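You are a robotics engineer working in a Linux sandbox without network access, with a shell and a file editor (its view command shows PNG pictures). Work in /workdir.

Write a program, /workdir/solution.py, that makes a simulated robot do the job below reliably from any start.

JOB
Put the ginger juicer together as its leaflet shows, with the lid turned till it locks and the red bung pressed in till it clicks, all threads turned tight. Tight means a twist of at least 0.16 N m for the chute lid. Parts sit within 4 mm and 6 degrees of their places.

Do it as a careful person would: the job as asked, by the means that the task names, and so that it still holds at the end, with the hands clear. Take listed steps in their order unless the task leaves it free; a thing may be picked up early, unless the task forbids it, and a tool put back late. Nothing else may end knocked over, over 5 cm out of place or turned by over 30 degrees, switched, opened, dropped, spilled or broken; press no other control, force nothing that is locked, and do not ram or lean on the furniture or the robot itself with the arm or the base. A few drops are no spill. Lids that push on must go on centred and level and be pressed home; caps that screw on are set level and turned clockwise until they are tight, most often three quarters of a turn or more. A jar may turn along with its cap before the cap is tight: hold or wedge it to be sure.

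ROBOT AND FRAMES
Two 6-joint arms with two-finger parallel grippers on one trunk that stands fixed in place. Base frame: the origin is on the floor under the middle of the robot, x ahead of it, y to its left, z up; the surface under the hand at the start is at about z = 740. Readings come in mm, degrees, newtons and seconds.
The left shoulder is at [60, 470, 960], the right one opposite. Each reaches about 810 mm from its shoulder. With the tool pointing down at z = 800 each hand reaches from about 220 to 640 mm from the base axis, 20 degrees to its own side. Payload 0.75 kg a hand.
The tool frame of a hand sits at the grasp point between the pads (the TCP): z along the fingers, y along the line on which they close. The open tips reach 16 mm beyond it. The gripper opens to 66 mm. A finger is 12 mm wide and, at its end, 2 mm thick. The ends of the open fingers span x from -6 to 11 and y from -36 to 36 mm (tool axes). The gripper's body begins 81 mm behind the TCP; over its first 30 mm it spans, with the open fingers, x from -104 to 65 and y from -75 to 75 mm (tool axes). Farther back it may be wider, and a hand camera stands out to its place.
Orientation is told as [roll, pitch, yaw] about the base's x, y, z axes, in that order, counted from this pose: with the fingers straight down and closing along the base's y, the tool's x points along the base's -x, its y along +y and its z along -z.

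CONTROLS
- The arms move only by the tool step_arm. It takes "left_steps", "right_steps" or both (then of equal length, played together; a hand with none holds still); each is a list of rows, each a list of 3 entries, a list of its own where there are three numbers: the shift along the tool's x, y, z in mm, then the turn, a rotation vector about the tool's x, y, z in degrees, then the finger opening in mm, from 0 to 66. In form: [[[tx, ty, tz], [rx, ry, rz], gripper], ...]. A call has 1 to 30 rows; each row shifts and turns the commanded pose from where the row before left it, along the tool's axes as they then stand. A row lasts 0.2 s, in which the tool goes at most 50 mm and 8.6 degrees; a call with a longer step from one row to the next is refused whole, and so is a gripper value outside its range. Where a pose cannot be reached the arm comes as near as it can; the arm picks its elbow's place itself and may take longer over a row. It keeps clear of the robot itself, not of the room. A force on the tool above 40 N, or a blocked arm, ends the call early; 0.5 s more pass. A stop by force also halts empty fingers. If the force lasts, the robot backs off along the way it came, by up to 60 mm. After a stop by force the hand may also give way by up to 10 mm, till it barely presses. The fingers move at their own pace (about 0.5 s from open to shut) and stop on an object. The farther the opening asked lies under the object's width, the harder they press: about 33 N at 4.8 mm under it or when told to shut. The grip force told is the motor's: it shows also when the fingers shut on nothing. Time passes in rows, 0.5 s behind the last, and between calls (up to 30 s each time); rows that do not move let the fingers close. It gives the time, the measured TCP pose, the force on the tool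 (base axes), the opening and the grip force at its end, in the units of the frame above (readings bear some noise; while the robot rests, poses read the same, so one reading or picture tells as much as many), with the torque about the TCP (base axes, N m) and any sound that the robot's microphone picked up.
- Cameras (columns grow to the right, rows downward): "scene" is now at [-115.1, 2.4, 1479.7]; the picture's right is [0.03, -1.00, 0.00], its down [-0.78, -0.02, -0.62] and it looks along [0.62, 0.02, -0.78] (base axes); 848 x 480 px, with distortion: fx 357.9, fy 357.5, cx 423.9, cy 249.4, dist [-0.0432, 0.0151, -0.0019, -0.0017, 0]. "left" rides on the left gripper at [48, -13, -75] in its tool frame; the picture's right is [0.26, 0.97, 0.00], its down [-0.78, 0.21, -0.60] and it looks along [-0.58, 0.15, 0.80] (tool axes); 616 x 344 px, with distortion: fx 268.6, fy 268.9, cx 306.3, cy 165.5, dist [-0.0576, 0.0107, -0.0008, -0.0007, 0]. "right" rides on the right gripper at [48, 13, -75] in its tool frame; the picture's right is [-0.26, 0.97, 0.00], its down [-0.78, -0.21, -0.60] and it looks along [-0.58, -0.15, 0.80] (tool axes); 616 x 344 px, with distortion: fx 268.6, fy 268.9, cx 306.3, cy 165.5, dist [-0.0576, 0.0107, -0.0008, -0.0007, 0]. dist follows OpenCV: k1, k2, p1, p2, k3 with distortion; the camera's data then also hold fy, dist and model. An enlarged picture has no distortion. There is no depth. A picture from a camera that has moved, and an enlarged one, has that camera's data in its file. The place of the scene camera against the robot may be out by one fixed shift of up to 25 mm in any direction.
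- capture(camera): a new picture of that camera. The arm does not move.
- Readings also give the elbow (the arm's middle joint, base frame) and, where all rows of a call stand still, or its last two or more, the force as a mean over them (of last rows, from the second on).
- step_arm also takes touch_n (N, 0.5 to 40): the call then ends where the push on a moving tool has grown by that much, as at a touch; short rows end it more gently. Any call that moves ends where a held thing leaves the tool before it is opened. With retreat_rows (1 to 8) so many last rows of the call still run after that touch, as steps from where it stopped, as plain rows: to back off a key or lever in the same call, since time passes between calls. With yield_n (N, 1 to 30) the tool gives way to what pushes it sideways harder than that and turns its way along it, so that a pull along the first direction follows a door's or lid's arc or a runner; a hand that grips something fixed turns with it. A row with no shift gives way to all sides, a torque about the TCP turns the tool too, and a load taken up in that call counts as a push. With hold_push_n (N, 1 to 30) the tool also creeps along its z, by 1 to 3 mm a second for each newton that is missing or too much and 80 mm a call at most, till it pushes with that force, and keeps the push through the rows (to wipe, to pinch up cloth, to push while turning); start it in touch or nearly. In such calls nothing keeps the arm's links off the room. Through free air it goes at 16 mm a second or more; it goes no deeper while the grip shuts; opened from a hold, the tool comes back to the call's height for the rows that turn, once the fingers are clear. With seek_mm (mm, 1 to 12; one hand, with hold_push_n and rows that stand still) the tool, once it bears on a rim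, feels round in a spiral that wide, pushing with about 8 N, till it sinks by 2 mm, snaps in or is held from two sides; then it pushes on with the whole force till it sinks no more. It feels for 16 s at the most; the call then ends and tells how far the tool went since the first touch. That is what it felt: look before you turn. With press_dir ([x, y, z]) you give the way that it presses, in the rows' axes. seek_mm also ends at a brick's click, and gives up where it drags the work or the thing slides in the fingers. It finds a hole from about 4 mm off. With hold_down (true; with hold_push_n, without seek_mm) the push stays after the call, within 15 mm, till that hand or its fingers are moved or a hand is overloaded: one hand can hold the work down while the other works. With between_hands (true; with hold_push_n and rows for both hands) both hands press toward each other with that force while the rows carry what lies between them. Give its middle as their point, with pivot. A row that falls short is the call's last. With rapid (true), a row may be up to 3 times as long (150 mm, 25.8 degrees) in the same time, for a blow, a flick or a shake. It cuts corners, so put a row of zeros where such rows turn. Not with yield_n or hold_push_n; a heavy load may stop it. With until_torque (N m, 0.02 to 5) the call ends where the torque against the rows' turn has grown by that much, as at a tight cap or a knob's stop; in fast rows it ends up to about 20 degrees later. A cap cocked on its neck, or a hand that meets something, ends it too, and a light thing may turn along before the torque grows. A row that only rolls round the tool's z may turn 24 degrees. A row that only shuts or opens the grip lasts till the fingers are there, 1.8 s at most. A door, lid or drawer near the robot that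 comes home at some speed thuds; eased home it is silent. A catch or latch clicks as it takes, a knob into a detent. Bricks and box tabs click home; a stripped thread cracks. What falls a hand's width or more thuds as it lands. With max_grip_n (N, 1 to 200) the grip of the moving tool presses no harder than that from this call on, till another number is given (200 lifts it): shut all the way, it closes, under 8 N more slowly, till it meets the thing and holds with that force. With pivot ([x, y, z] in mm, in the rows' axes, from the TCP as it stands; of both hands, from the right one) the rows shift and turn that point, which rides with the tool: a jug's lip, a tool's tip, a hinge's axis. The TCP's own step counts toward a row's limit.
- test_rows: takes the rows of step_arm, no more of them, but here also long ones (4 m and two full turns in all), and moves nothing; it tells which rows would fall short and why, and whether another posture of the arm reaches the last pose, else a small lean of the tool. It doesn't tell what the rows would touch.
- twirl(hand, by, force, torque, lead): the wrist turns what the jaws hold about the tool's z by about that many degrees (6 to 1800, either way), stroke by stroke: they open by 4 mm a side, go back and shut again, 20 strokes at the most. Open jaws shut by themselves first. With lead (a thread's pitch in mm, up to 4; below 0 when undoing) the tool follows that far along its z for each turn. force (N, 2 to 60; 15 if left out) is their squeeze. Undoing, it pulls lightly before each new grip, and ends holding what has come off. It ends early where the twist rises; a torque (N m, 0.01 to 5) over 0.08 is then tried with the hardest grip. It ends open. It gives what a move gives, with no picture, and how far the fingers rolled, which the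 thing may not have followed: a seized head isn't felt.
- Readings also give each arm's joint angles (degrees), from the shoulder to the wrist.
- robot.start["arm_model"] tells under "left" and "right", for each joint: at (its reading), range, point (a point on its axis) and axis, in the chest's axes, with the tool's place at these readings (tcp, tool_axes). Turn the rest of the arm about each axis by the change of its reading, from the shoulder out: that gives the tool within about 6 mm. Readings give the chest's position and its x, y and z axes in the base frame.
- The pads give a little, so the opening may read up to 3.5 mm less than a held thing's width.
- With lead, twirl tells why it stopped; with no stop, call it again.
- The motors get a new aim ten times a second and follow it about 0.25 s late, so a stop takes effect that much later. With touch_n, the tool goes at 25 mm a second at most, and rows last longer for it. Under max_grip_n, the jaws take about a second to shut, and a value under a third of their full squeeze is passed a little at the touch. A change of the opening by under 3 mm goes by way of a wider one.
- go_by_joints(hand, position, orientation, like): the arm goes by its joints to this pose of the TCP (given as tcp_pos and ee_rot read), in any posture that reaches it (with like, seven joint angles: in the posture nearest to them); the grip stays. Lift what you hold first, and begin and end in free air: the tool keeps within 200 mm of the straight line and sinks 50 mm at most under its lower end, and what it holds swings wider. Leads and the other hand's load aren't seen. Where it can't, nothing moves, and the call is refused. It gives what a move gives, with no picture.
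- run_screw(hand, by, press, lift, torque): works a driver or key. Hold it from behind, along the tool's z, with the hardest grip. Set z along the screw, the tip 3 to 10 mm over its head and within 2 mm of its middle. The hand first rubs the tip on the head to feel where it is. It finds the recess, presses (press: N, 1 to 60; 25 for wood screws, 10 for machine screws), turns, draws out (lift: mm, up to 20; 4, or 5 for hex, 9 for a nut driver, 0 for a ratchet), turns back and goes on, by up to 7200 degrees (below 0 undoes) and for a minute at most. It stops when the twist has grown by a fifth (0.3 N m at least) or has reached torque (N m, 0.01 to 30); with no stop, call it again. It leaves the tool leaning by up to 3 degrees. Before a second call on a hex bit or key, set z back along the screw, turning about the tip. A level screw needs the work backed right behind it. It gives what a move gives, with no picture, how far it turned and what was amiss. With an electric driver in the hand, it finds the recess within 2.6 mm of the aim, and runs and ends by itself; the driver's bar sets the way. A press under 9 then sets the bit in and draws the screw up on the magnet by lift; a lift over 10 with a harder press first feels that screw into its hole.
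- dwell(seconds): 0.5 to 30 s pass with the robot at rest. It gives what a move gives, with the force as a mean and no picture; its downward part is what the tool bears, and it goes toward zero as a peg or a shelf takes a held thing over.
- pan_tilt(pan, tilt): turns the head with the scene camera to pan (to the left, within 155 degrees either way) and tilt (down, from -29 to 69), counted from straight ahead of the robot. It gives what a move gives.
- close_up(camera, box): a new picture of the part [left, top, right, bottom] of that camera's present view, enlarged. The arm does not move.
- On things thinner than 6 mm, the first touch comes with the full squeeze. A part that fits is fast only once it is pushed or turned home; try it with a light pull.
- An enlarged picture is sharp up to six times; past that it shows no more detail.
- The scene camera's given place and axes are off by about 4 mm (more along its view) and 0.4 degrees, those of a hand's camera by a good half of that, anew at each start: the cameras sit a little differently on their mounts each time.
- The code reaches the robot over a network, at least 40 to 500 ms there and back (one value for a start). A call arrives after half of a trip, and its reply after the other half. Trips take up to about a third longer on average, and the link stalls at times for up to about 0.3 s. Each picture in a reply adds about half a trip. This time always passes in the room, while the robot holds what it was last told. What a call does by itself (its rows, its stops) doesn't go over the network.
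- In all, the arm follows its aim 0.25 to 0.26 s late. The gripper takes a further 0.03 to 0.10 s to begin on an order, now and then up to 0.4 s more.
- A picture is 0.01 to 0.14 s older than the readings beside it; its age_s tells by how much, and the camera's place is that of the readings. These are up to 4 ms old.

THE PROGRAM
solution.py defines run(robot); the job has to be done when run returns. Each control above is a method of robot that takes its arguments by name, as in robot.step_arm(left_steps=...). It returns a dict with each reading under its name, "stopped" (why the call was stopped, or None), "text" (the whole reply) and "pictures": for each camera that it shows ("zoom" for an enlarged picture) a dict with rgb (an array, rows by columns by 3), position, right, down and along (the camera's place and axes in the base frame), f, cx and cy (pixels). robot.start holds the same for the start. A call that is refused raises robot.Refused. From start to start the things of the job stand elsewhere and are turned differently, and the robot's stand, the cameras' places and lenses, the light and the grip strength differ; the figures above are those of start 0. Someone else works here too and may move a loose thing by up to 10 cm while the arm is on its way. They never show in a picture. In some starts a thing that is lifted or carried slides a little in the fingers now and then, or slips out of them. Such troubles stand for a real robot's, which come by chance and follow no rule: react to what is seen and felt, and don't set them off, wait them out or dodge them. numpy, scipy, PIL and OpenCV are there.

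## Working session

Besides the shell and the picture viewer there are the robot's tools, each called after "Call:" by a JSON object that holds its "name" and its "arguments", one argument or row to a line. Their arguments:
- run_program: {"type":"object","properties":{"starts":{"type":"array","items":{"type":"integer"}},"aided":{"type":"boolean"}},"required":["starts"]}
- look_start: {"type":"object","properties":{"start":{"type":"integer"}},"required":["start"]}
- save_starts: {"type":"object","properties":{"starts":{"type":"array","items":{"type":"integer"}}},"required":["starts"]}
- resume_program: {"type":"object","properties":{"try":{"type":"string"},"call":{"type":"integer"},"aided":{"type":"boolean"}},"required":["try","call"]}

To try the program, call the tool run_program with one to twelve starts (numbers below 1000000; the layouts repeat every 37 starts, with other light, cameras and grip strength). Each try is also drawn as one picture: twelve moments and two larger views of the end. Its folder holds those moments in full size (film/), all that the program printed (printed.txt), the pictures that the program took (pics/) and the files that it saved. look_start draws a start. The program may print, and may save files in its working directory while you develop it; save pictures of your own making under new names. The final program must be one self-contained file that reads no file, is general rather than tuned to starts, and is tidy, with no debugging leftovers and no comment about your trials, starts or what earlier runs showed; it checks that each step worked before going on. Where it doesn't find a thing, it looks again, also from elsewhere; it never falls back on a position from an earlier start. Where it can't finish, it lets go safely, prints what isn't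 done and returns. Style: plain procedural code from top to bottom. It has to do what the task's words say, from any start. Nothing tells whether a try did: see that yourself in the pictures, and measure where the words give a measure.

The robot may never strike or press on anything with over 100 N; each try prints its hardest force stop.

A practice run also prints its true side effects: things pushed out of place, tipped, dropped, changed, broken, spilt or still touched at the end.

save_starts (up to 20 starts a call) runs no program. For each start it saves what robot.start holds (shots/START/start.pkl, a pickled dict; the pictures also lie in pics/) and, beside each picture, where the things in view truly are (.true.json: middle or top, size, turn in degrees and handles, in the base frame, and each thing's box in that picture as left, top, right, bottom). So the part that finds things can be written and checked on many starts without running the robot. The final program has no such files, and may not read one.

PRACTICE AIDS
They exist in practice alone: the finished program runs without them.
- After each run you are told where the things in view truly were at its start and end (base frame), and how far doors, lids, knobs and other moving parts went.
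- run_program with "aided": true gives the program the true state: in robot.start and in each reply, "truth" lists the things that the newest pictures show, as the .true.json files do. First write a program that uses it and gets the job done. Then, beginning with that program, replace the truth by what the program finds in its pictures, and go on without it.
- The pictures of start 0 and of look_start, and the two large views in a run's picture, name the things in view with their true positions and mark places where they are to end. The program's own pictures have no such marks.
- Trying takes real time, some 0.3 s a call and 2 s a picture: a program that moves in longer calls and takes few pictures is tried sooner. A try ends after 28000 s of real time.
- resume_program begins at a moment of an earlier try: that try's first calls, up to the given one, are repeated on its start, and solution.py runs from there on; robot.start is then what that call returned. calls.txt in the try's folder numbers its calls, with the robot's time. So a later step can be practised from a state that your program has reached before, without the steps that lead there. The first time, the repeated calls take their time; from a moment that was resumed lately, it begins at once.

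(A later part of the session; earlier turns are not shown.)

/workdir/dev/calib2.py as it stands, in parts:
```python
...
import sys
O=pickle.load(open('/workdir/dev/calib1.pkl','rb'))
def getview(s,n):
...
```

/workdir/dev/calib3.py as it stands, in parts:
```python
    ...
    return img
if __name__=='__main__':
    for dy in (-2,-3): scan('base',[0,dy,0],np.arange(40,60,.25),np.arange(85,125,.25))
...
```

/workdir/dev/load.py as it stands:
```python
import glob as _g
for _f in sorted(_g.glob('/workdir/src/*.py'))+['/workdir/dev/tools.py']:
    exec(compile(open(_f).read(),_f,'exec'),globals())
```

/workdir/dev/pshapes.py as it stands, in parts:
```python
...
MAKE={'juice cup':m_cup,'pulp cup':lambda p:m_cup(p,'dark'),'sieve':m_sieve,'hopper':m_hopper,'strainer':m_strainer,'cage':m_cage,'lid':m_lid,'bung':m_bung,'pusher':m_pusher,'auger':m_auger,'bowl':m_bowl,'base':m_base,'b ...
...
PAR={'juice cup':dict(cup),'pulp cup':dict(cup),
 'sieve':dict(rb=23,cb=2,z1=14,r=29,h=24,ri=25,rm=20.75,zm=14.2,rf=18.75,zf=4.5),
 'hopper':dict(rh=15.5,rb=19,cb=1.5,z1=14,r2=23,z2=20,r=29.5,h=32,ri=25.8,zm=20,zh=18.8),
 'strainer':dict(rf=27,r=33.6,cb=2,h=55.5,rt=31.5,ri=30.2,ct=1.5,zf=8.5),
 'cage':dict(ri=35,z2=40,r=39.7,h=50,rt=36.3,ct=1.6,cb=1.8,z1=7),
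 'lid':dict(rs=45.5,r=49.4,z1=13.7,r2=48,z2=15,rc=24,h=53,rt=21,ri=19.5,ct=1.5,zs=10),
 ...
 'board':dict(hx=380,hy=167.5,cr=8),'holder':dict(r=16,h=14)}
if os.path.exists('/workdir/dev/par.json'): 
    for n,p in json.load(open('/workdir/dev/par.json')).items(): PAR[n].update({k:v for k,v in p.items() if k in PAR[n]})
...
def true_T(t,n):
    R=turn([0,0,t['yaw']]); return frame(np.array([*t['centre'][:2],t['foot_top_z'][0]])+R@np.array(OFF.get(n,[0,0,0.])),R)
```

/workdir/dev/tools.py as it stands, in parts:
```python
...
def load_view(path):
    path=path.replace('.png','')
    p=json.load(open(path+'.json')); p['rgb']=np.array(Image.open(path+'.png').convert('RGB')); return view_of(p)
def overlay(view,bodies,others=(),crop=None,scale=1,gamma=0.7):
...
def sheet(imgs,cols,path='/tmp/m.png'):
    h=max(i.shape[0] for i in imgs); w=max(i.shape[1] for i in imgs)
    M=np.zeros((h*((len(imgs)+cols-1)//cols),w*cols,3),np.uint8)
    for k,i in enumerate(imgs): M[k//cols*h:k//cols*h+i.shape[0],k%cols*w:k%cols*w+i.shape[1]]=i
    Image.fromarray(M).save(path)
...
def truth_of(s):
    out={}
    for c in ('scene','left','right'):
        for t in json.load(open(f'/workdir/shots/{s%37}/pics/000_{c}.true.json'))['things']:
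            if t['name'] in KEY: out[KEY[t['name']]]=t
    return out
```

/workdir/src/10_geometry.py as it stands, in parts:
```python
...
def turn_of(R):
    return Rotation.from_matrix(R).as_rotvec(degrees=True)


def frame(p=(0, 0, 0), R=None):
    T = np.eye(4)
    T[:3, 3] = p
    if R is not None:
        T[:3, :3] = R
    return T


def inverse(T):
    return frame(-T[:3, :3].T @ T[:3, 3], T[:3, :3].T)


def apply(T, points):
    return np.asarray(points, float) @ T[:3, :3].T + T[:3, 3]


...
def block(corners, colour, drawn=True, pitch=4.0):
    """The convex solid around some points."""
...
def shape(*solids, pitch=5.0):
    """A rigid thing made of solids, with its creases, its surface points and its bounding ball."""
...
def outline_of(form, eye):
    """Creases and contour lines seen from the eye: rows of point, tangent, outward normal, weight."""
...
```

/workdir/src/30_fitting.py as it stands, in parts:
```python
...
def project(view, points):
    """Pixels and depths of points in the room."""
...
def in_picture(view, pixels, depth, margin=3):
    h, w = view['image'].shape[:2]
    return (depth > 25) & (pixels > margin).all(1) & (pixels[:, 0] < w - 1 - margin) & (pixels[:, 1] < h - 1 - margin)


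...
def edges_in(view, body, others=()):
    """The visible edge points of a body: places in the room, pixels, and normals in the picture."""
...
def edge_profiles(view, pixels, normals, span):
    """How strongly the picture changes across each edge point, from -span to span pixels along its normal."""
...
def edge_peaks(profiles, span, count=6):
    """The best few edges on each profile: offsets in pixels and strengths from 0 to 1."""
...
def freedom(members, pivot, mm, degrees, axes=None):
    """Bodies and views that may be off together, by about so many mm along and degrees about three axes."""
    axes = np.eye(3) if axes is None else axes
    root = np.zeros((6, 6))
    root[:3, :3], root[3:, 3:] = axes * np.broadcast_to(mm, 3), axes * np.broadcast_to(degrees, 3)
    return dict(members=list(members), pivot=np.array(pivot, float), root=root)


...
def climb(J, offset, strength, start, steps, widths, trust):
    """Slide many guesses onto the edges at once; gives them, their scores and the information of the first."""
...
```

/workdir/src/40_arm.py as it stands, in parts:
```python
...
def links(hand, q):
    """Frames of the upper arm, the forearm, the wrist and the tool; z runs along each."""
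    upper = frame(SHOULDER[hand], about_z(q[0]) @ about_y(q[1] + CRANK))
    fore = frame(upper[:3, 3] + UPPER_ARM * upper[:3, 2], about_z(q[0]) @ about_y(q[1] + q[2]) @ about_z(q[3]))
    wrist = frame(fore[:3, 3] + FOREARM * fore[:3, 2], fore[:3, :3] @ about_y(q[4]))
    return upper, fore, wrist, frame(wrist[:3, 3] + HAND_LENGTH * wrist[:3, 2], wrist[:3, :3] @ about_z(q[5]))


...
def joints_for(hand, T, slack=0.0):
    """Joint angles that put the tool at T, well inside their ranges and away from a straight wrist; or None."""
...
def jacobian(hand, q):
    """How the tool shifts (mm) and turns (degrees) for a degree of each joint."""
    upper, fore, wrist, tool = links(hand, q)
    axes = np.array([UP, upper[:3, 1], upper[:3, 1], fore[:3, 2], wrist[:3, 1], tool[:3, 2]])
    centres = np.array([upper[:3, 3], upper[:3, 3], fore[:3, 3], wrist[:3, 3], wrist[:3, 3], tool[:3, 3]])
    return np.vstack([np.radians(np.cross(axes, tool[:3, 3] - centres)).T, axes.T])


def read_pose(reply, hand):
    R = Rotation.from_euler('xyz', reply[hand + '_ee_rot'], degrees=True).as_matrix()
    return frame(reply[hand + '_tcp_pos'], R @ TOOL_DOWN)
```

```bash
cd /workdir; cat > dev/hand_data.py <<'E'
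exec(open('/workdir/dev/load.py').read()); exec(open('/workdir/dev/pshapes.py').read())
def hand_shots(s):
    d=f'/workdir/runs/010_start{s}'
    sh=json.load(open(d+'/shots.json')); tr=json.load(open(d+'/truth.json')); L=pickle.load(open(d+'/log.pkl','rb'))
    fs=[f for f in sorted(glob.glob(d+'/pics/*.png'))[4:]]
    out=[]
    for k,(h,n,i,q) in enumerate(sh):
        rep=L[i][2] if h+'_tcp_pos' in L[i][2] else L[i-1][2]
        out.append(dict(hand=h,name=n,q=np.array(q),reply=rep,wide=fs[2*k],zoom=fs[2*k+1],cap=L[i][2]))
    return out,tr
E
python3 - <<'E'
exec(open('/workdir/dev/hand_data.py').read())
S,tr=hand_shots(31)
print(S[0]['cap'].keys())
B={n:dict(shape=shape(*MAKE[n](PAR[n])),T=true_T(t,n)) for n,t in tr.items()}
sheet([overlay(load_view(S[k]['wide']),list(B.values())) for k in (0,4,6,7,16,17,18,19,24,27,30,44)],3)
E
```

```text
dict_keys(['stopped', 'text', 'taken', 'truth', 'pictures', 'wall'])
```

View /tmp/m.png

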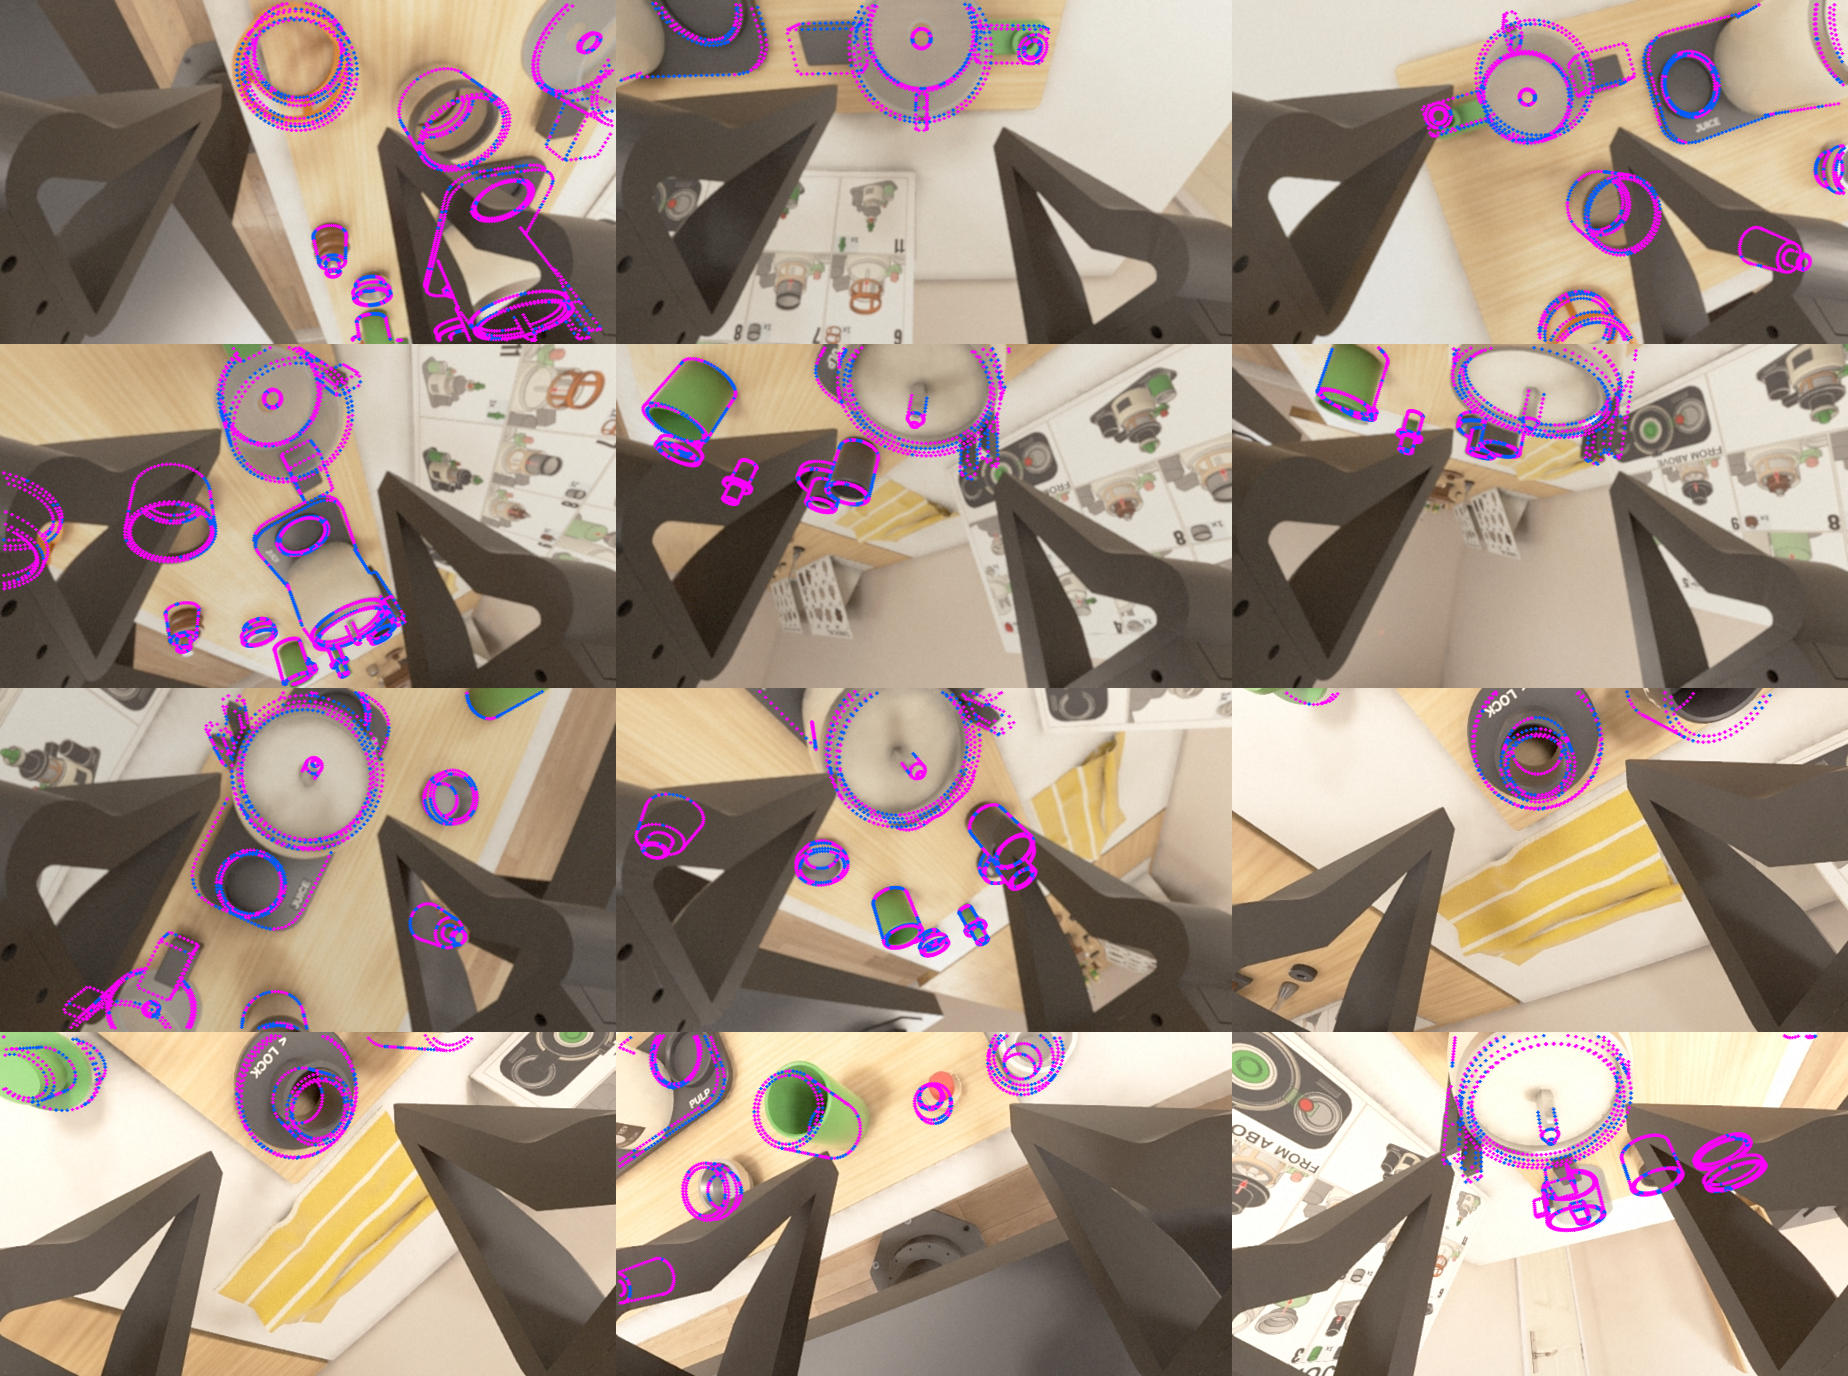

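```bash
cd /workdir; cat >> dev/pshapes.py <<'E'
def finger_mask(s,g=1.2):
    def ring(z,x0,x1,y0,y1): return [(x,s*y,z) for x in (x0-g,x1+g) for y in (y0-g,y1+g)]
    return shape(block(ring(16+g,-1.5,8.3,-1.2,1.1)+ring(-31,-19.7,17.9,3.6,22.4)+ring(-36,-21.6,19,4.1,23.5),'dark',drawn=False),
      block(ring(-36,-21.6,19,4.1,23.5)+ring(-46,-26,27,5.2,25.3)+ring(-54,-27,28.5,6,26)+ring(-60,-19,19,6.4,26)+ring(-72,-19,19,6.4,26),'dark',drawn=False))
FM={s:finger_mask(s,2.0) for s in (-1,1)}
def fingers(T,w): return [dict(shape=FM[s],T=T@frame([0,s*w/2,0])) for s in (-1,1)]
E
cat > dev/hand_fit.py <<'E'
exec(open('/workdir/dev/hand_data.py').read())
RES={}
SH={n:shape(*MAKE[n](PAR[n])) for n in PAR}
for s in (31,22):
    S,tr=hand_shots(s); tr['board']=truth_of(s)['board']
    B={n:dict(shape=SH[n],T=true_T(t,n)) for n,t in tr.items() if t['tilt']==0}
    for k,x in enumerate(S):
        h=x['hand']; v=load_view(x['wide']); z=load_view(x['zoom']); C0=v['T'].copy()
        T0=read_pose(x['reply'],h)
        F=fingers(T0,66); tool=dict(T=T0.copy())
        t=time.time()
        bs=[b for n,b in B.items() if np.linalg.norm(b['T'][:3,3]-T0[:3,3])<450 or n=='board']
        f=freedom([v,z,tool]+F,T0[:3,3],6,2.5); fit([v],bs,[f],F,guesses=100)
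        f=freedom([v,z,tool]+F,T0[:3,3],2,0.7); sup=fit([v,z],bs,[f],F,guesses=20)
        m=sum(a*b for a,b in sup)/sum(b for a,b in sup)
        D=tool['T']; e=np.r_[D[:3,3]-T0[:3,3],turn_of(D[:3,:3]@T0[:3,:3].T)]
        q=joints_for(h,T0,20); dq=np.linalg.solve(jacobian(h,q),e)
        RES[s,k]=dict(hand=h,T0=T0,T=D,C=v['T'],q=q,e=e,dq=dq,doubt=f['doubt'],sup=m)
        if s==31: print(k,h[0],q.round(),e.round(1),'dq',dq.round(1),round(m,2),np.sqrt(np.diag(f['doubt'])).round(1)[[0,3]],round(time.time()-t,1))
pickle.dump(RES,open('/workdir/dev/hand_fit.pkl','wb'))
E
python3 dev/hand_fit.py | sed 's/  */ /g'
```

```text
0 l [-31. -8. 131. -1. 56. 83.] [ 1.2 -0.5 6. -0.1 -1.7 -1.4] dq [-0.6 -1.4 0.1 1. -0.2 0.3] 0.72 [0.2 0.1] 0.3
1 l [ -2. -24. 152. -33. 47. 89.] [-2.4 6.4 3.2 1.4 -1.8 -0.5] dq [ 0.7 -2.4 0.7 1.9 0. 0. ] 0.74 [0.2 0.1] 0.3
2 l [-55. -47. 161. 29. 38. 129.] [-5.2 -5.4 8.5 -0.5 -1.3 -1.9] dq [-3.6 -2.2 -0.4 1.2 2.1 -1.5] 0.82 [0.4 0.1] 0.3
3 l [-52. -25. 147. 22. 48. 22.] [-3.8 -3. 6.8 -0.4 -1.2 -1.8] dq [-1.8 -1.9 0.2 0.6 0.8 -0.1] 0.69 [0.2 0.1] 0.5
4 l [-20. 31. 73. -0. 76. -5.] [ 2.1 0.2 8. -0.2 0.3 -1. ] dq [ 0.2 0.1 -1.8 -0.3 1.9 1.3] 0.51 [0.5 0.1] 0.2
5 l [-12. 10. 111. -21. 38. 44.] [-2.6 3.8 6.2 1. -1.5 -1.1] dq [ 0.1 -1.6 1. 0.9 -0.5 1. ] 0.54 [0.3 0.1] 0.2
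6 l [ -15. 4. 120. -24. 23. -145.] [-1.5 -0.8 8.1 1.1 -1.7 -0.8] dq [-0.6 -1.5 0.5 2.4 -0.6 -1.2] 0.66 [0.4 0.1] 0.3
7 l [-14. 15. 101. -10. 45. 117.] [ 0.7 1.7 7.1 0.7 -1.8 -1. ] dq [-0.1 -1.2 0.6 1. -0.8 0.7] 0.61 [0.3 0.1] 0.3
8 l [ -33. 14. 99. -0. 66. -108.] [-2.6 -5.2 6.6 -0.3 -1.9 -1.2] dq [-1.2 -1.4 0.8 0.9 -1.1 -0.3] 0.65 [0.3 0.1] 0.2
9 l [-39. -9. 136. 15. 30. -30.] [-6.1 -2.4 6.6 -0.2 -1.4 -1.6] dq [-1.3 -2. 1. 1.1 -0.1 -0.4] 0.6 [0.3 0.1] 0.3
10 l [-57. -2. 127. 45. 48. 83.] [-5.1 -7.5 6.3 -0.4 -0.5 -2.2] dq [-1.4 -1. -0. 0. -0. 0.9] 0.67 [0.3 0.1] 0.3
11 l [-44. 1. 120. 22. 49. 21.] [-3.3 -3.4 6.6 -0.3 -1.2 -1.8] dq [-1. -1.4 0.6 0.8 -0.4 0.2] 0.62 [0.3 0.1] 0.5
12 l [-60. 19. 92. 1. 68. -9.] [-3.1 -2.4 5.3 -0.7 -1.4 -1.3] dq [-0.9 -1.1 0.6 0.9 -0.9 0. ] 0.68 [0.2 0.1] 0.4
13 l [-42. 8. 113. -30. 50. 82.] [ 1.3 2.6 3.5 -0.1 -2.1 -0.6] dq [-0.1 -1.2 0.8 1. -1.2 0.5] 0.74 [0.4 0.1] 0.3
14 l [ -49. -5. 131. -37. 25. -124.] [-2.4 -1.2 5.9 0.1 -2.2 -0.6] dq [-1.3 -1.3 0.3 3.2 -1.2 -2.6] 0.81 [0.3 0.2] 0.2
15 l [-46. 12. 105. -22. 53. 161.] [ 2.2 -2. 5.5 -0.5 -1.7 -0.8] dq [-0.3 -0.7 -0.2 0.7 -0.7 0.4] 0.79 [0.5 0.1] 0.3
16 l [-41. 29. 72. -11. 56. 27.] [-2.6 1. 6.4 0.1 -1.9 -0.7] dq [-0.5 -1.6 1.7 1.2 -1.5 0.3] 0.66 [0.2 0.1] 0.5
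17 l [-32. 23. 95. -52. 36. 77.] [-2.2 5.8 2.3 0.9 -2.1 0.1] dq [-0.1 -1.6 2.1 0.5 -1.9 1.2] 0.63 [0.2 0. ] 0.4
18 l [ -35. 28. 78. -29. 49. -125.] [-1.4 -1.1 7.1 0. -2. -0.5] dq [-0.5 -1.2 0.8 0.8 -1.2 0.4] 0.7 [0.2 0.1] 0.5
19 l [-44. 34. 62. -2. 64. 94.] [ 0.2 -1.8 7.2 -0.3 -1.9 -1.1] dq [-0.4 -1. 0.7 0.8 -1.2 0.8] 0.67 [0.2 0.1] 0.5
20 l [-56. 38. 57. 21. 70. -59.] [-6.6 -5. 6.1 -0.3 -1.3 -1.5] dq [-1. -1.3 1.5 0.9 -1.2 -0.1] 0.59 [0.2 0.1] 0.5
21 l [-30. 26. 89. -52. 45. 82.] [-1.2 5.5 1.5 0.7 -2.1 0.1] dq [ 0. -1.5 2. 0.4 -1.8 1.5] 0.65 [0.2 0. ] 0.4
22 l [-58. 32. 71. 32. 57. 116.] [-4.8 -6.6 8.6 -0.4 -1.2 -1.9] dq [-0.8 -0.9 0.4 0.7 -0.9 0.6] 0.71 [0.2 0.1] 0.4
23 l [-41. 37. 57. -8. 68. 115.] [ 1.1 -2.2 7.1 -0.2 -1.9 -0.8] dq [-0.4 -0.8 0.2 0.9 -1. 0.5] 0.69 [0.2 0.1] 0.4
24 r [22. 32. 74. 1. 74. 37.] [ 4.7 0.4 -1.2 -0.7 -1.6 -2.4] dq [ 0.3 0.1 0.1 -1.3 -1.4 3.1] 0.78 [0.3 0.1] 0.2
25 r [ 17. 9. 115. 12. 32. -24.] [ 5.1 4.5 2.8 0.4 -0.9 -1.9] dq [ 0.9 0.2 -0.6 -1.7 -1. 3.9] 0.74 [0.3 0.1] 0.3
26 r [ 35. 8. 117. -41. 33. -111.] [-5. 6.8 -1.8 1.8 -0.9 -1.1] dq [ 1.2 -0.2 1.2 -2.2 -1.2 5.1] 0.8 [0.3 0.1] 0.4
27 r [12. 18. 99. 21. 52. 26.] [ 4. -1. -0.8 -0.5 -0.6 -2.5] dq [ 0.3 0. 0.1 -1.2 -1.5 3.1] 0.71 [0.3 0.1] 0.3
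28 r [ 36. -3. 125. 0. 58. 30.] [ 4.4 2.5 -1.2 0.1 -1.8 -2.3] dq [ 0.6 0.1 0.2 -1.2 -1.7 3.5] 0.82 [0.2 0.1] 0.5
29 r [ 4. -12. 141. 33. 50. -100.] [-0.7 3.7 0.1 -0.5 -0.3 -2.4] dq [ 1.5 -1. 0.8 -0.2 -1.9 3.6] 0.71 [0.3 0.1] 0.4
30 r [ 72. -13. 142. -44. 56. -68.] [-5.9 7.7 -3.3 2.3 -0.6 -1. ] dq [ 2. 0.7 0.2 -0.7 -0.8 4.7] 0.85 [0.3 0.1] 0.4
31 r [ 39. -21. 146. -3. 35. 98.] [ 2.2 -0.9 0. 0.8 -0.9 -2.1] dq [ 0.1 -0.4 0.6 -1.4 -1.4 3.3] 0.82 [0.3 0.2] 0.4
32 r [ 16. 6. 113. 1. 60. 53.] [ 3. -3.2 -0.9 -0.2 -1.8 -2.4] dq [-0.3 -0.5 0.9 -0.8 -2. 2.5] 0.7 [0.3 0.2] 0.3
33 r [ -8. -5. 134. 34. 45. -89.] [ 0.9 2.1 0.4 -0.1 -0.2 -2.4] dq [ 0.9 -0.7 0.7 -0. -1.6 2.8] 0.69 [0.3 0.1] 0.3
34 r [ 45. -6. 134. -45. 51. -75.] [-4.7 8.6 -2.5 1.6 -1.9 -1.1] dq [ 2.3 0.2 0.8 -1.7 -0.5 5.7] 0.76 [0.3 0.1] 0.4
35 r [ 29. -5. 131. -20. 41. 147.] [ 0.3 0.2 -0.2 0.2 -0.7 -1.9] dq [ 0.5 0.1 0.1 -1.3 -0.1 3.4] 0.76 [0.5 0.2] 0.3
36 r [ 23. -7. 130. 0. 56. 100.] [-0.6 -4.2 -1.3 -0.1 -2. -2.2] dq [-0.1 -1.4 1.8 -1.1 -2.2 2.6] 0.82 [0.6 0.2] 0.3
37 r [ -19. -22. 151. 33. 51. -100.] [ 1. 1.6 0.1 -0.3 0.3 -2.4] dq [ 1.3 -0.7 0.4 -0.4 -1.3 3.8] 0.84 [0.3 0.1] 0.4
38 r [-26. -26. 152. 43. 58. 71.] [-4.4 -3.9 -4.6 -1. 1.5 -2.3] dq [-0.2 -0.8 0.8 -1.6 -1.2 3. ] 0.94 [0.8 0.2] 0.2
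39 r [ 1. -27. 150. 23. 46. 22.] [ 2.7 -3.8 -1.8 -0.6 -0.7 -2.6] dq [-0. -0.3 0.6 -0.8 -1.9 2.5] 0.87 [0.4 0.2] 0.2
40 r [57. 30. 77. -0. 73. 19.] [ 2.4 7. -2.4 0.4 -1.7 -2.5] dq [ 0.7 0.7 -0.7 -1.3 -1.2 3.6] 0.8 [0.2 0.1] 0.5
41 r [ 59. 7. 118. -8. 30. 15.] [ 0.8 9. 2.4 1.5 -0.3 -1.9] dq [ 0.9 0.6 -1. -1.7 -0.8 4.2] 0.81 [0.2 0.1] 0.4
42 r [ 76. 14. 108. -43. 49. -91.] [-8.1 6.3 -3.6 2.3 -0. -1.1] dq [ 1.3 0.4 0.4 -1.2 -1. 4.5] 0.86 [0.3 0.1] 0.3
43 r [ 51. 14. 106. 14. 44. 51.] [ 3.6 3.8 -1.6 0.1 -0.6 -2.5] dq [ 0.5 0.5 -0.4 -1.6 -1.3 3.7] 0.79 [0.3 0.1] 0.4
44 r [ 42. 47. 44. 17. 71. -45.] [ 0.4 7.8 1.1 0.4 -0.1 -2.8] dq [ 0.8 0.6 -1.1 -1. -0.8 3.7] 0.61 [0.2 0.1] 0.5
45 r [ 44. 26. 92. 32. 21. -42.] [ 0.7 6.2 4.1 1.1 0.1 -1.9] dq [ 0.8 0.1 -0.6 -1.9 -1.2 4.3] 0.64 [0.2 0. ] 0.5
46 r [ 56. 35. 69. -22. 47. -140.] [-6.2 4. -1.7 1.9 -0.3 -1.6] dq [ 0.9 -0.6 1.8 -1.6 -1.9 4.3] 0.69 [0.2 0.1] 0.5
47 r [ 52. 50. 37. -6. 75. 107.] [ 1. 0. -0.2 0.9 -1. -2.6] dq [ 0.3 -1.3 2.7 -1.2 -2.5 3.2] 0.76 [0.2 0.1] 0.4
48 r [ 44. 42. 54. 11. 62. -28.] [ 1.1 7.6 1.4 0.7 -0.5 -2.6] dq [ 0.8 0.5 -1. -1.1 -1. 3.6] 0.59 [0.1 0.1] 0.4
49 r [ 34. 37. 72. 48. 52. -80.] [-0.6 5.4 1.6 -0.2 0.8 -2.3] dq [ 0.8 -0.2 -0.1 -0.9 -1.4 3.5] 0.68 [0.2 0. ] 0.3
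50 r [ 41. 36. 66. 25. 51. 134.] [-2.4 -0.3 -3.4 0.2 0.3 -2.4] dq [ 0.5 -0.9 2.2 -0.7 -2.3 2.5] 0.74 [0.2 0.1] 0.4
51 r [45. 52. 34. 10. 78. 60.] [ 3.6 1.8 -1.4 0.3 -0.5 -2.9] dq [ 0.2 0.1 0.2 -1. -1.4 2.9] 0.7 [0.2 0.1] 0.3
```

```bash
cd /workdir; cat > dev/err_model.py <<'E'
exec(open('/workdir/dev/hand_data.py').read())
RES=pickle.load(open('/workdir/dev/hand_fit.pkl','rb'))
def grav(h,q):
    u,f,w,t=links(h,q); J=[(UP,u[:3,3]),(u[:3,1],u[:3,3]),(u[:3,1],f[:3,3]),(f[:3,2],w[:3,3]),(w[:3,1],w[:3,3]),(t[:3,2],t[:3,3])]
    M=[(0.8,apply(u,[0,0,200]),1),(0.75,apply(f,[0,0,170]),2),(0.8,apply(t,[-10,0,-110]),5)]
    return np.array([sum(m*9.81*np.cross((p-c)/1000,-UP)@a for m,p,k in M if k>=j) for j,(a,c) in enumerate(J)])
def feats(x,which):
    h,q,T=x['hand'],x['q'],x['T0']; J=jacobian(h,q); R=T[:3,:3]; Z=np.zeros((3,3)); F={}
    F['joint']=J
    F['toolrot']=np.vstack([Z,R]); F['toolpos']=np.vstack([R,Z])
    F['pos']=np.vstack([np.eye(3),Z]); F['rot']=np.vstack([Z,np.eye(3)])
    F['flex']=(J*grav(h,q))[:,1:5]
    F['gsign']=(J*np.tanh(grav(h,q)/0.05))[:,1:5]
    F['lash']=J*np.tanh(x['lag']/0.05)
    F['gain']=J*q/100
    F['sin']=np.hstack([J*np.sin(np.radians(q)),J*np.cos(np.radians(q))])
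    F['len']=np.vstack([np.column_stack([l[:3,2] for l in links(h,q)[:2]]),np.zeros((3,2))])
    return np.hstack([F[w] for w in which])
for s in (31,22):
    S,_=hand_shots(s)
    for k,x in enumerate(S): RES[s,k]['lag']=x['q']-RES[s,k]['q']
if __name__=='__main__':
  W=np.array([1,1,1,4,4,4.])
  for s in (31,22):
    for h in HANDS:
        X=[x for (ss,k),x in RES.items() if ss==s and x['hand']==h and x['sup']>0.45]
        print(s,h,len(X),'lag mean',np.mean([x['lag'] for x in X],0),'sd',np.std([x['lag'] for x in X],0))
        for which in (['joint'],['joint','toolrot','toolpos'],['joint','toolrot','toolpos','pos','rot'],['joint','toolrot','toolpos','flex'],['joint','toolrot','toolpos','lash'],['joint','toolrot','toolpos','gain'],['joint','toolrot','toolpos','gsign'],['joint','toolrot','toolpos','flex','lash','gsign']):
            A=np.vstack([feats(x,which)*W[:,None] for x in X]); b=np.concatenate([x['e']*W for x in X])
            c=np.linalg.solve(A.T@A+0.05*np.eye(A.shape[1]),A.T@b); r=(b-A@c).reshape(-1,6)/W
            print('  ','+'.join(which[1:]).replace('toolrot+toolpos','T'),np.sqrt((r**2).mean(0)).round(2), c.round(2) if 'flex' in which and len(which)>4 else '')
E
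python3 dev/err_model.py | sed 's/  */ /g'
```

```text
31 left 24 lag mean [-0.03 0.98 1.54 0.03 -1.73 0.1 ] sd [0.16 0.72 0.76 1.02 0.6 1.3 ]
 [2.52 2.94 2.77 0.24 0.45 0.18] 
 T [1.12 1.19 0.65 0.16 0.41 0.14] 
 T+pos+rot [0.94 0.41 0.61 0.12 0.38 0.1 ] 
 T+flex [1.06 1.23 0.6 0.18 0.4 0.14] 
 T+lash [1.08 1.17 0.63 0.17 0.41 0.12] 
 T+gain [1.07 1.02 0.66 0.19 0.39 0.15] 
 T+gsign [1.09 1.18 0.61 0.17 0.42 0.13] 
 T+flex+lash+gsign [1.02 1.18 0.61 0.18 0.41 0.12] [-0.6 -0.45 0.52 0.66 -1.71 0.26 -0.07 0.18 0.26 2.27 0.81 -7.28 0.02 -0.07 -0.54 -0.25 -0.02 -0.01 -0.12 0.03 0.03 0.11 0. 0.52 0.12 0.04]
31 right 28 lag mean [ 0. 0.06 0.46 -0.19 -0.4 -0.02] sd [0.14 0.72 0.46 0.44 0.31 0.38]
 [2.74 3.32 2.06 0.36 0.33 0.2 ] 
 T [1.09 1.12 0.79 0.27 0.34 0.16] 
 T+pos+rot [0.62 0.54 0.45 0.21 0.24 0.07] 
 T+flex [0.94 1.23 0.69 0.28 0.3 0.15] 
 T+lash [1.09 1.17 0.71 0.28 0.31 0.16] 
 T+gain [0.96 1.15 0.72 0.28 0.3 0.16] 
 T+gsign [1.09 1.12 0.81 0.27 0.34 0.15] 
 T+flex+lash+gsign [0.96 1.29 0.6 0.26 0.29 0.14] [ 0.66 -0.33 0.7 -1.03 -1.32 1.69 -0.01 -0.31 1.69 -4.55 -0.63 0.48 0.06 -0.29 -0.51 -0.59 -0.02 0.01 0.06 -0.02 -0.06 -0.01 -0.33 0.7 0.13 0.11]
22 left 24 lag mean [-0.09 0.27 0.23 0.52 -0.29 -0.53] sd [0.2 0.51 0.23 0.85 0.19 0.81]
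 [1.48 1.24 1.57 0.35 0.28 0.22] 
 T [1.22 0.97 1.44 0.34 0.29 0.22] 
 T+pos+rot [0.71 0.59 1.15 0.28 0.12 0.09] 
 T+flex [1.02 1.1 1.3 0.34 0.25 0.22] 
 T+lash [1.22 0.99 1.43 0.33 0.3 0.21] 
 T+gain [0.88 0.97 1.33 0.35 0.24 0.21] 
 T+gsign [1.19 0.99 1.43 0.34 0.3 0.22] 
 T+flex+lash+gsign [1.02 1.14 1.23 0.33 0.25 0.21] [-0.81 -0.41 0.82 1.43 -1.88 1.29 -0.06 -0.01 1.29 -0.91 0.98 -0.05 0.1 -0.26 -0.52 -0.55 -0.02 0.03 -0.06 0.05 -0.02 0.01 -0.41 0.82 0.09 0.08]
22 right 25 lag mean [ 0.22 -0.4 0.85 -0.54 -0.52 0.42] sd [0.16 1.05 0.88 0.53 0.5 0.58]
 [1.27 1.37 0.89 0.3 0.25 0.17] 
 T [0.89 0.64 0.8 0.28 0.25 0.15] 
 T+pos+rot [0.53 0.44 0.61 0.24 0.21 0.14] 
 T+flex [0.71 0.72 0.73 0.27 0.23 0.14] 
 T+lash [0.85 0.61 0.81 0.27 0.24 0.15] 
 T+gain [0.65 0.68 0.74 0.28 0.24 0.15] 
 T+gsign [0.89 0.66 0.78 0.25 0.26 0.15] 
 T+flex+lash+gsign [0.68 0.7 0.63 0.27 0.23 0.15] [ 1.08 -0.3 0.57 -2.52 -0.55 0.61 0.15 -0.05 0.61 -0.98 1.35 0.86 0.06 -0.18 0.08 -0.1 -0.16 0.05 -0.31 -0.08 0.07 -0.06 -0.3 0.57 -0.1 0.02]
```

```bash
cd /workdir
cat > dev/shape_fit.py <<'E'
exec(open('/workdir/dev/hand_data.py').read())
import sys
from scipy.spatial import cKDTree
RES=pickle.load(open('/workdir/dev/hand_fit.pkl','rb'))
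O=pickle.load(open('/workdir/dev/calib1.pkl','rb'))
def small(v): v['image']=v['image'].astype(np.uint8); return v
def big(v): return dict(v,image=v['image'].astype(np.float32))
SH={n:shape(*MAKE[n](PAR[n])) for n in PAR}
SETS=[]   # (bodies, [(view, occluders)])
for s in (31,22):
    S,tr=hand_shots(s); tr['board']=truth_of(s)['board']
    B={n:dict(shape=SH[n],T=true_T(t,n)) for n,t in tr.items() if t['tilt']==0}
    V=[]
    for k,x in enumerate(S):
        r=RES[s,k]
        if r['sup']<0.45: continue
        z=small(load_view(x['zoom'])); z['T']=r['C']; V.append((z,fingers(r['T'],66)))
    SETS.append((B,V))
for s in O:
    tr=truth_of(s); B={n:dict(shape=SH[n],T=true_T(t,n)) for n,t in tr.items() if t['tilt']==0}; V=[]
    for n,f in O[s]['files'].items():
        v=small(load_view(f)); v['T']=O[s]['D']@v['T']; V.append((v,[]))
    SETS.append((B,V))
def views_of(n):
    out=[]
    for B,V in SETS:
        if n not in B: continue
        for v,F in V:
            c=apply(B[n]['T'],SH[n]['middle']); px,d=project(v,c)
            if (in_picture(v,px,d,-100 if n=='base' else 10)[0] and d[0]/v['f'][0]<0.55) or n=='board': out.append((v,dict(B[n]),[b for m,b in B.items() if m!=n]+F))
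    return out
def refine(n,sig,fixed=()):
    keys=[k for k in PAR[n] if k not in fixed]; p0=dict(PAR[n]); state=np.zeros(len(keys))
    VS=views_of(n)
    for it in range(4):
        form=shape(*MAKE[n](PAR[n]),pitch=15); pert=[shape(*MAKE[n]({**PAR[n],k:PAR[n][k]+0.01}),pitch=15) for k in keys]
        Js=[];Os=[];Ss=[];sup=[]
        for v,b,oth in VS:
            v=big(v); b['shape']=form
            if n!='board':
                r=fit([v],[b],[freedom([b],apply(b['T'],form['middle']),[.4,.4,.1] if it<2 else .25,[.1,.1,.3])],oth,guesses=4,rounds=2); sup.append(r[0][0])
            P,px,nr=edges_in(v,b,oth)
            if len(P)<20: continue
            eye=apply(inverse(b['T']),v['T'][:3,3]); L=apply(inverse(b['T']),P)
            pull=np.column_stack([((project(v,P+0.1*e)[0]-px)*nr).sum(1)*10 for e in np.eye(3)])@b['T'][:3,:3]
            J=[]
            for f in pert:
                Q=outline_of(f,eye)[:,:3]; d,i=cKDTree(Q).query(L); J.append(np.where(d<0.05,((Q[i]-L)*pull).sum(1)/0.01,0))
            span=14 if it<2 else 6
            off,st=edge_peaks(edge_profiles(v,px,nr,span),span); Js.append(np.array(J).T*sig);Os.append(off);Ss.append(st)
        J,off,st=np.vstack(Js),np.vstack(Os),np.vstack(Ss)
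        w=[[4,3,3,2,2,1.5],[3,2,1.5,1.5,1,1],[1.5,1,1,1],[1,1,.8,.8]][it]
        step,_,info=climb(J,off,st,state,np.zeros((1,len(keys))),w,0.1)
        state+=step[0]
        for k,x in zip(keys,state): PAR[n][k]=round(p0[k]+x*sig,2)
    sd=np.sqrt(np.diag(np.linalg.inv(info[0])))*sig
    print(n,len(VS),'sup',np.round(np.mean(sup or [0]),2),' '.join(f"{k}={PAR[n][k]}"+('?' if e>0.25 else '') for k,e in zip(keys,sd)))
    form=shape(*MAKE[n](PAR[n]))
    for v,b,o in VS: b['shape']=form
    return VS
if __name__=='__main__':
    ALL={}
    for n in sys.argv[1:] or PAR:
        ALL[n]=refine(n,1.5)
    json.dump(PAR,open('/workdir/dev/par.json','w'))
    pickle.dump({n:[x for x in VS if x[0]['image'].shape[1]==616][:8]+[x for x in VS if x[0]['image'].shape[1]!=616][:4] for n,VS in ALL.items() if n!='board'},open('/tmp/vs.pkl','wb'))
E
time python3 dev/shape_fit.py
```

```text
juice cup 14 sup 0.91 r=28.42 cb=1.2 h=71.92 ri=25.37
pulp cup 27 sup 0.92 r=28.4 cb=1.39 h=71.91 ri=25.41
sieve 27 sup 0.97 rb=21.8? cb=2.34? z1=13.94 r=29.16 h=24.09 ri=24.89 rm=20.75? zm=14.2? rf=18.89 zf=4.14
hopper 20 sup 0.96 rh=15.69 rb=18.85? cb=1.4? z1=14.0? r2=23.0? z2=19.88 r=29.51 h=32.05 ri=25.85 zm=20.16 zh=18.41
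strainer 23 sup 0.76 rf=29.35 r=33.65 cb=4.74 h=55.72 rt=31.29 ri=30.3 ct=1.5 zf=4.67
cage 16 sup 0.92 ri=34.95 z2=39.99 r=39.73 h=49.88 rt=36.11 ct=1.57 cb=2.77 z1=6.77
lid 17 sup 0.83 rs=45.5? r=49.12 z1=12.64 r2=48.05 z2=14.63 rc=24.39 h=53.29 rt=20.96 ri=19.82 ct=1.59 zs=10.47?
bung 30 sup 0.82 rs=5.5? cb=1.5? z1=8.0? r=10.41 h=22.17 ct=1.9 rt=9.2
pusher 28 sup 0.71 rs=14.25 cb=1.76 z1=43.81 r=20.93 z2=48.51 rk=10.39 h=77.83 ct=0.01 rt=10.04
auger 13 sup 0.75 r0=23.68 r1=16.03 z1=40.04 rp=7.98 h=53.95 ct=1.3? rt=8.06
bowl 16 sup 0.69 rh=8.85 r=44.56 cb=1.77 h=61.24 ri=40.92 zf=5.22 gx=91.56 gy=11.73 g0=13.49? g1=24.43 si=6.09 sr=10.46 sh=33.84 st=6.08 sc=0.17 sx=77.29 bx=89.39 by=14.65 b0=14.23 b1=39.69? lx=4.55 ly=63.6 l0=12.52? l1=35.94
base 57 sup 0.87 hx=135.74 hy=59.79 cr=33.22? t=9.44 r=58.16 z1=81.88? r2=51.86 z2=99.39 rs=51.18 h=109.06 rt=47.59 ri=45.58 ct=3.05 zf=99.97 sr=5.44 s1=120.94 st=2.72 sh=125.1 fx=13.16 fy0=53.28 fy1=64.82 f0=59.6? f1=94.31? qi=29.56 qr=34.06 qh=17.0 qt=30.94 qc=2.33 qx=99.1 py0=53.36 py1=64.95 pi=5.97 po=13.9 ph=127.79 pt=9.71 pc=121.02?
board 161 sup 0.0 hx=379.42 hy=167.15 cr=8.36?
holder 28 sup 0.96 r=15.92 h=13.87
real	0m57.987s
user	0m58.124s
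sys	0m0.550s
```

```bash
cd /workdir; cat > dev/show_vs.py <<'E'
exec(open('/workdir/dev/hand_data.py').read())
import sys
A=pickle.load(open('/tmp/vs.pkl','rb'))
ims=[]
for a in sys.argv[1:]:
    n,idx=a.split(':')
    VS=sorted(A[n],key=lambda x:np.linalg.norm(x[0]['T'][:3,3]-x[1]['T'][:3,3])/x[0]['f'][0])
    for i in idx.split(','):
        v,b,o=VS[int(i)]; v=dict(v,image=v['image'].astype(np.float32))
        px=project(v,apply(b['T'],b['shape']['skin'][:,:3]))[0]; lo=np.maximum(px.min(0)-8,0); hi=np.minimum(px.max(0)+8,v['image'].shape[1::-1])
        w,h=(hi-lo).astype(int); k=min(600/w,440/h)
        ims.append(overlay(v,[b],o,crop=(int(lo[0]),int(lo[1]),w,h),scale=k))
sheet(ims,3)
E
python3 dev/show_vs.py bowl:0,1,2 pusher:0,1 bung:0 auger:0,1 lid:0
```

```text
(no output)
```

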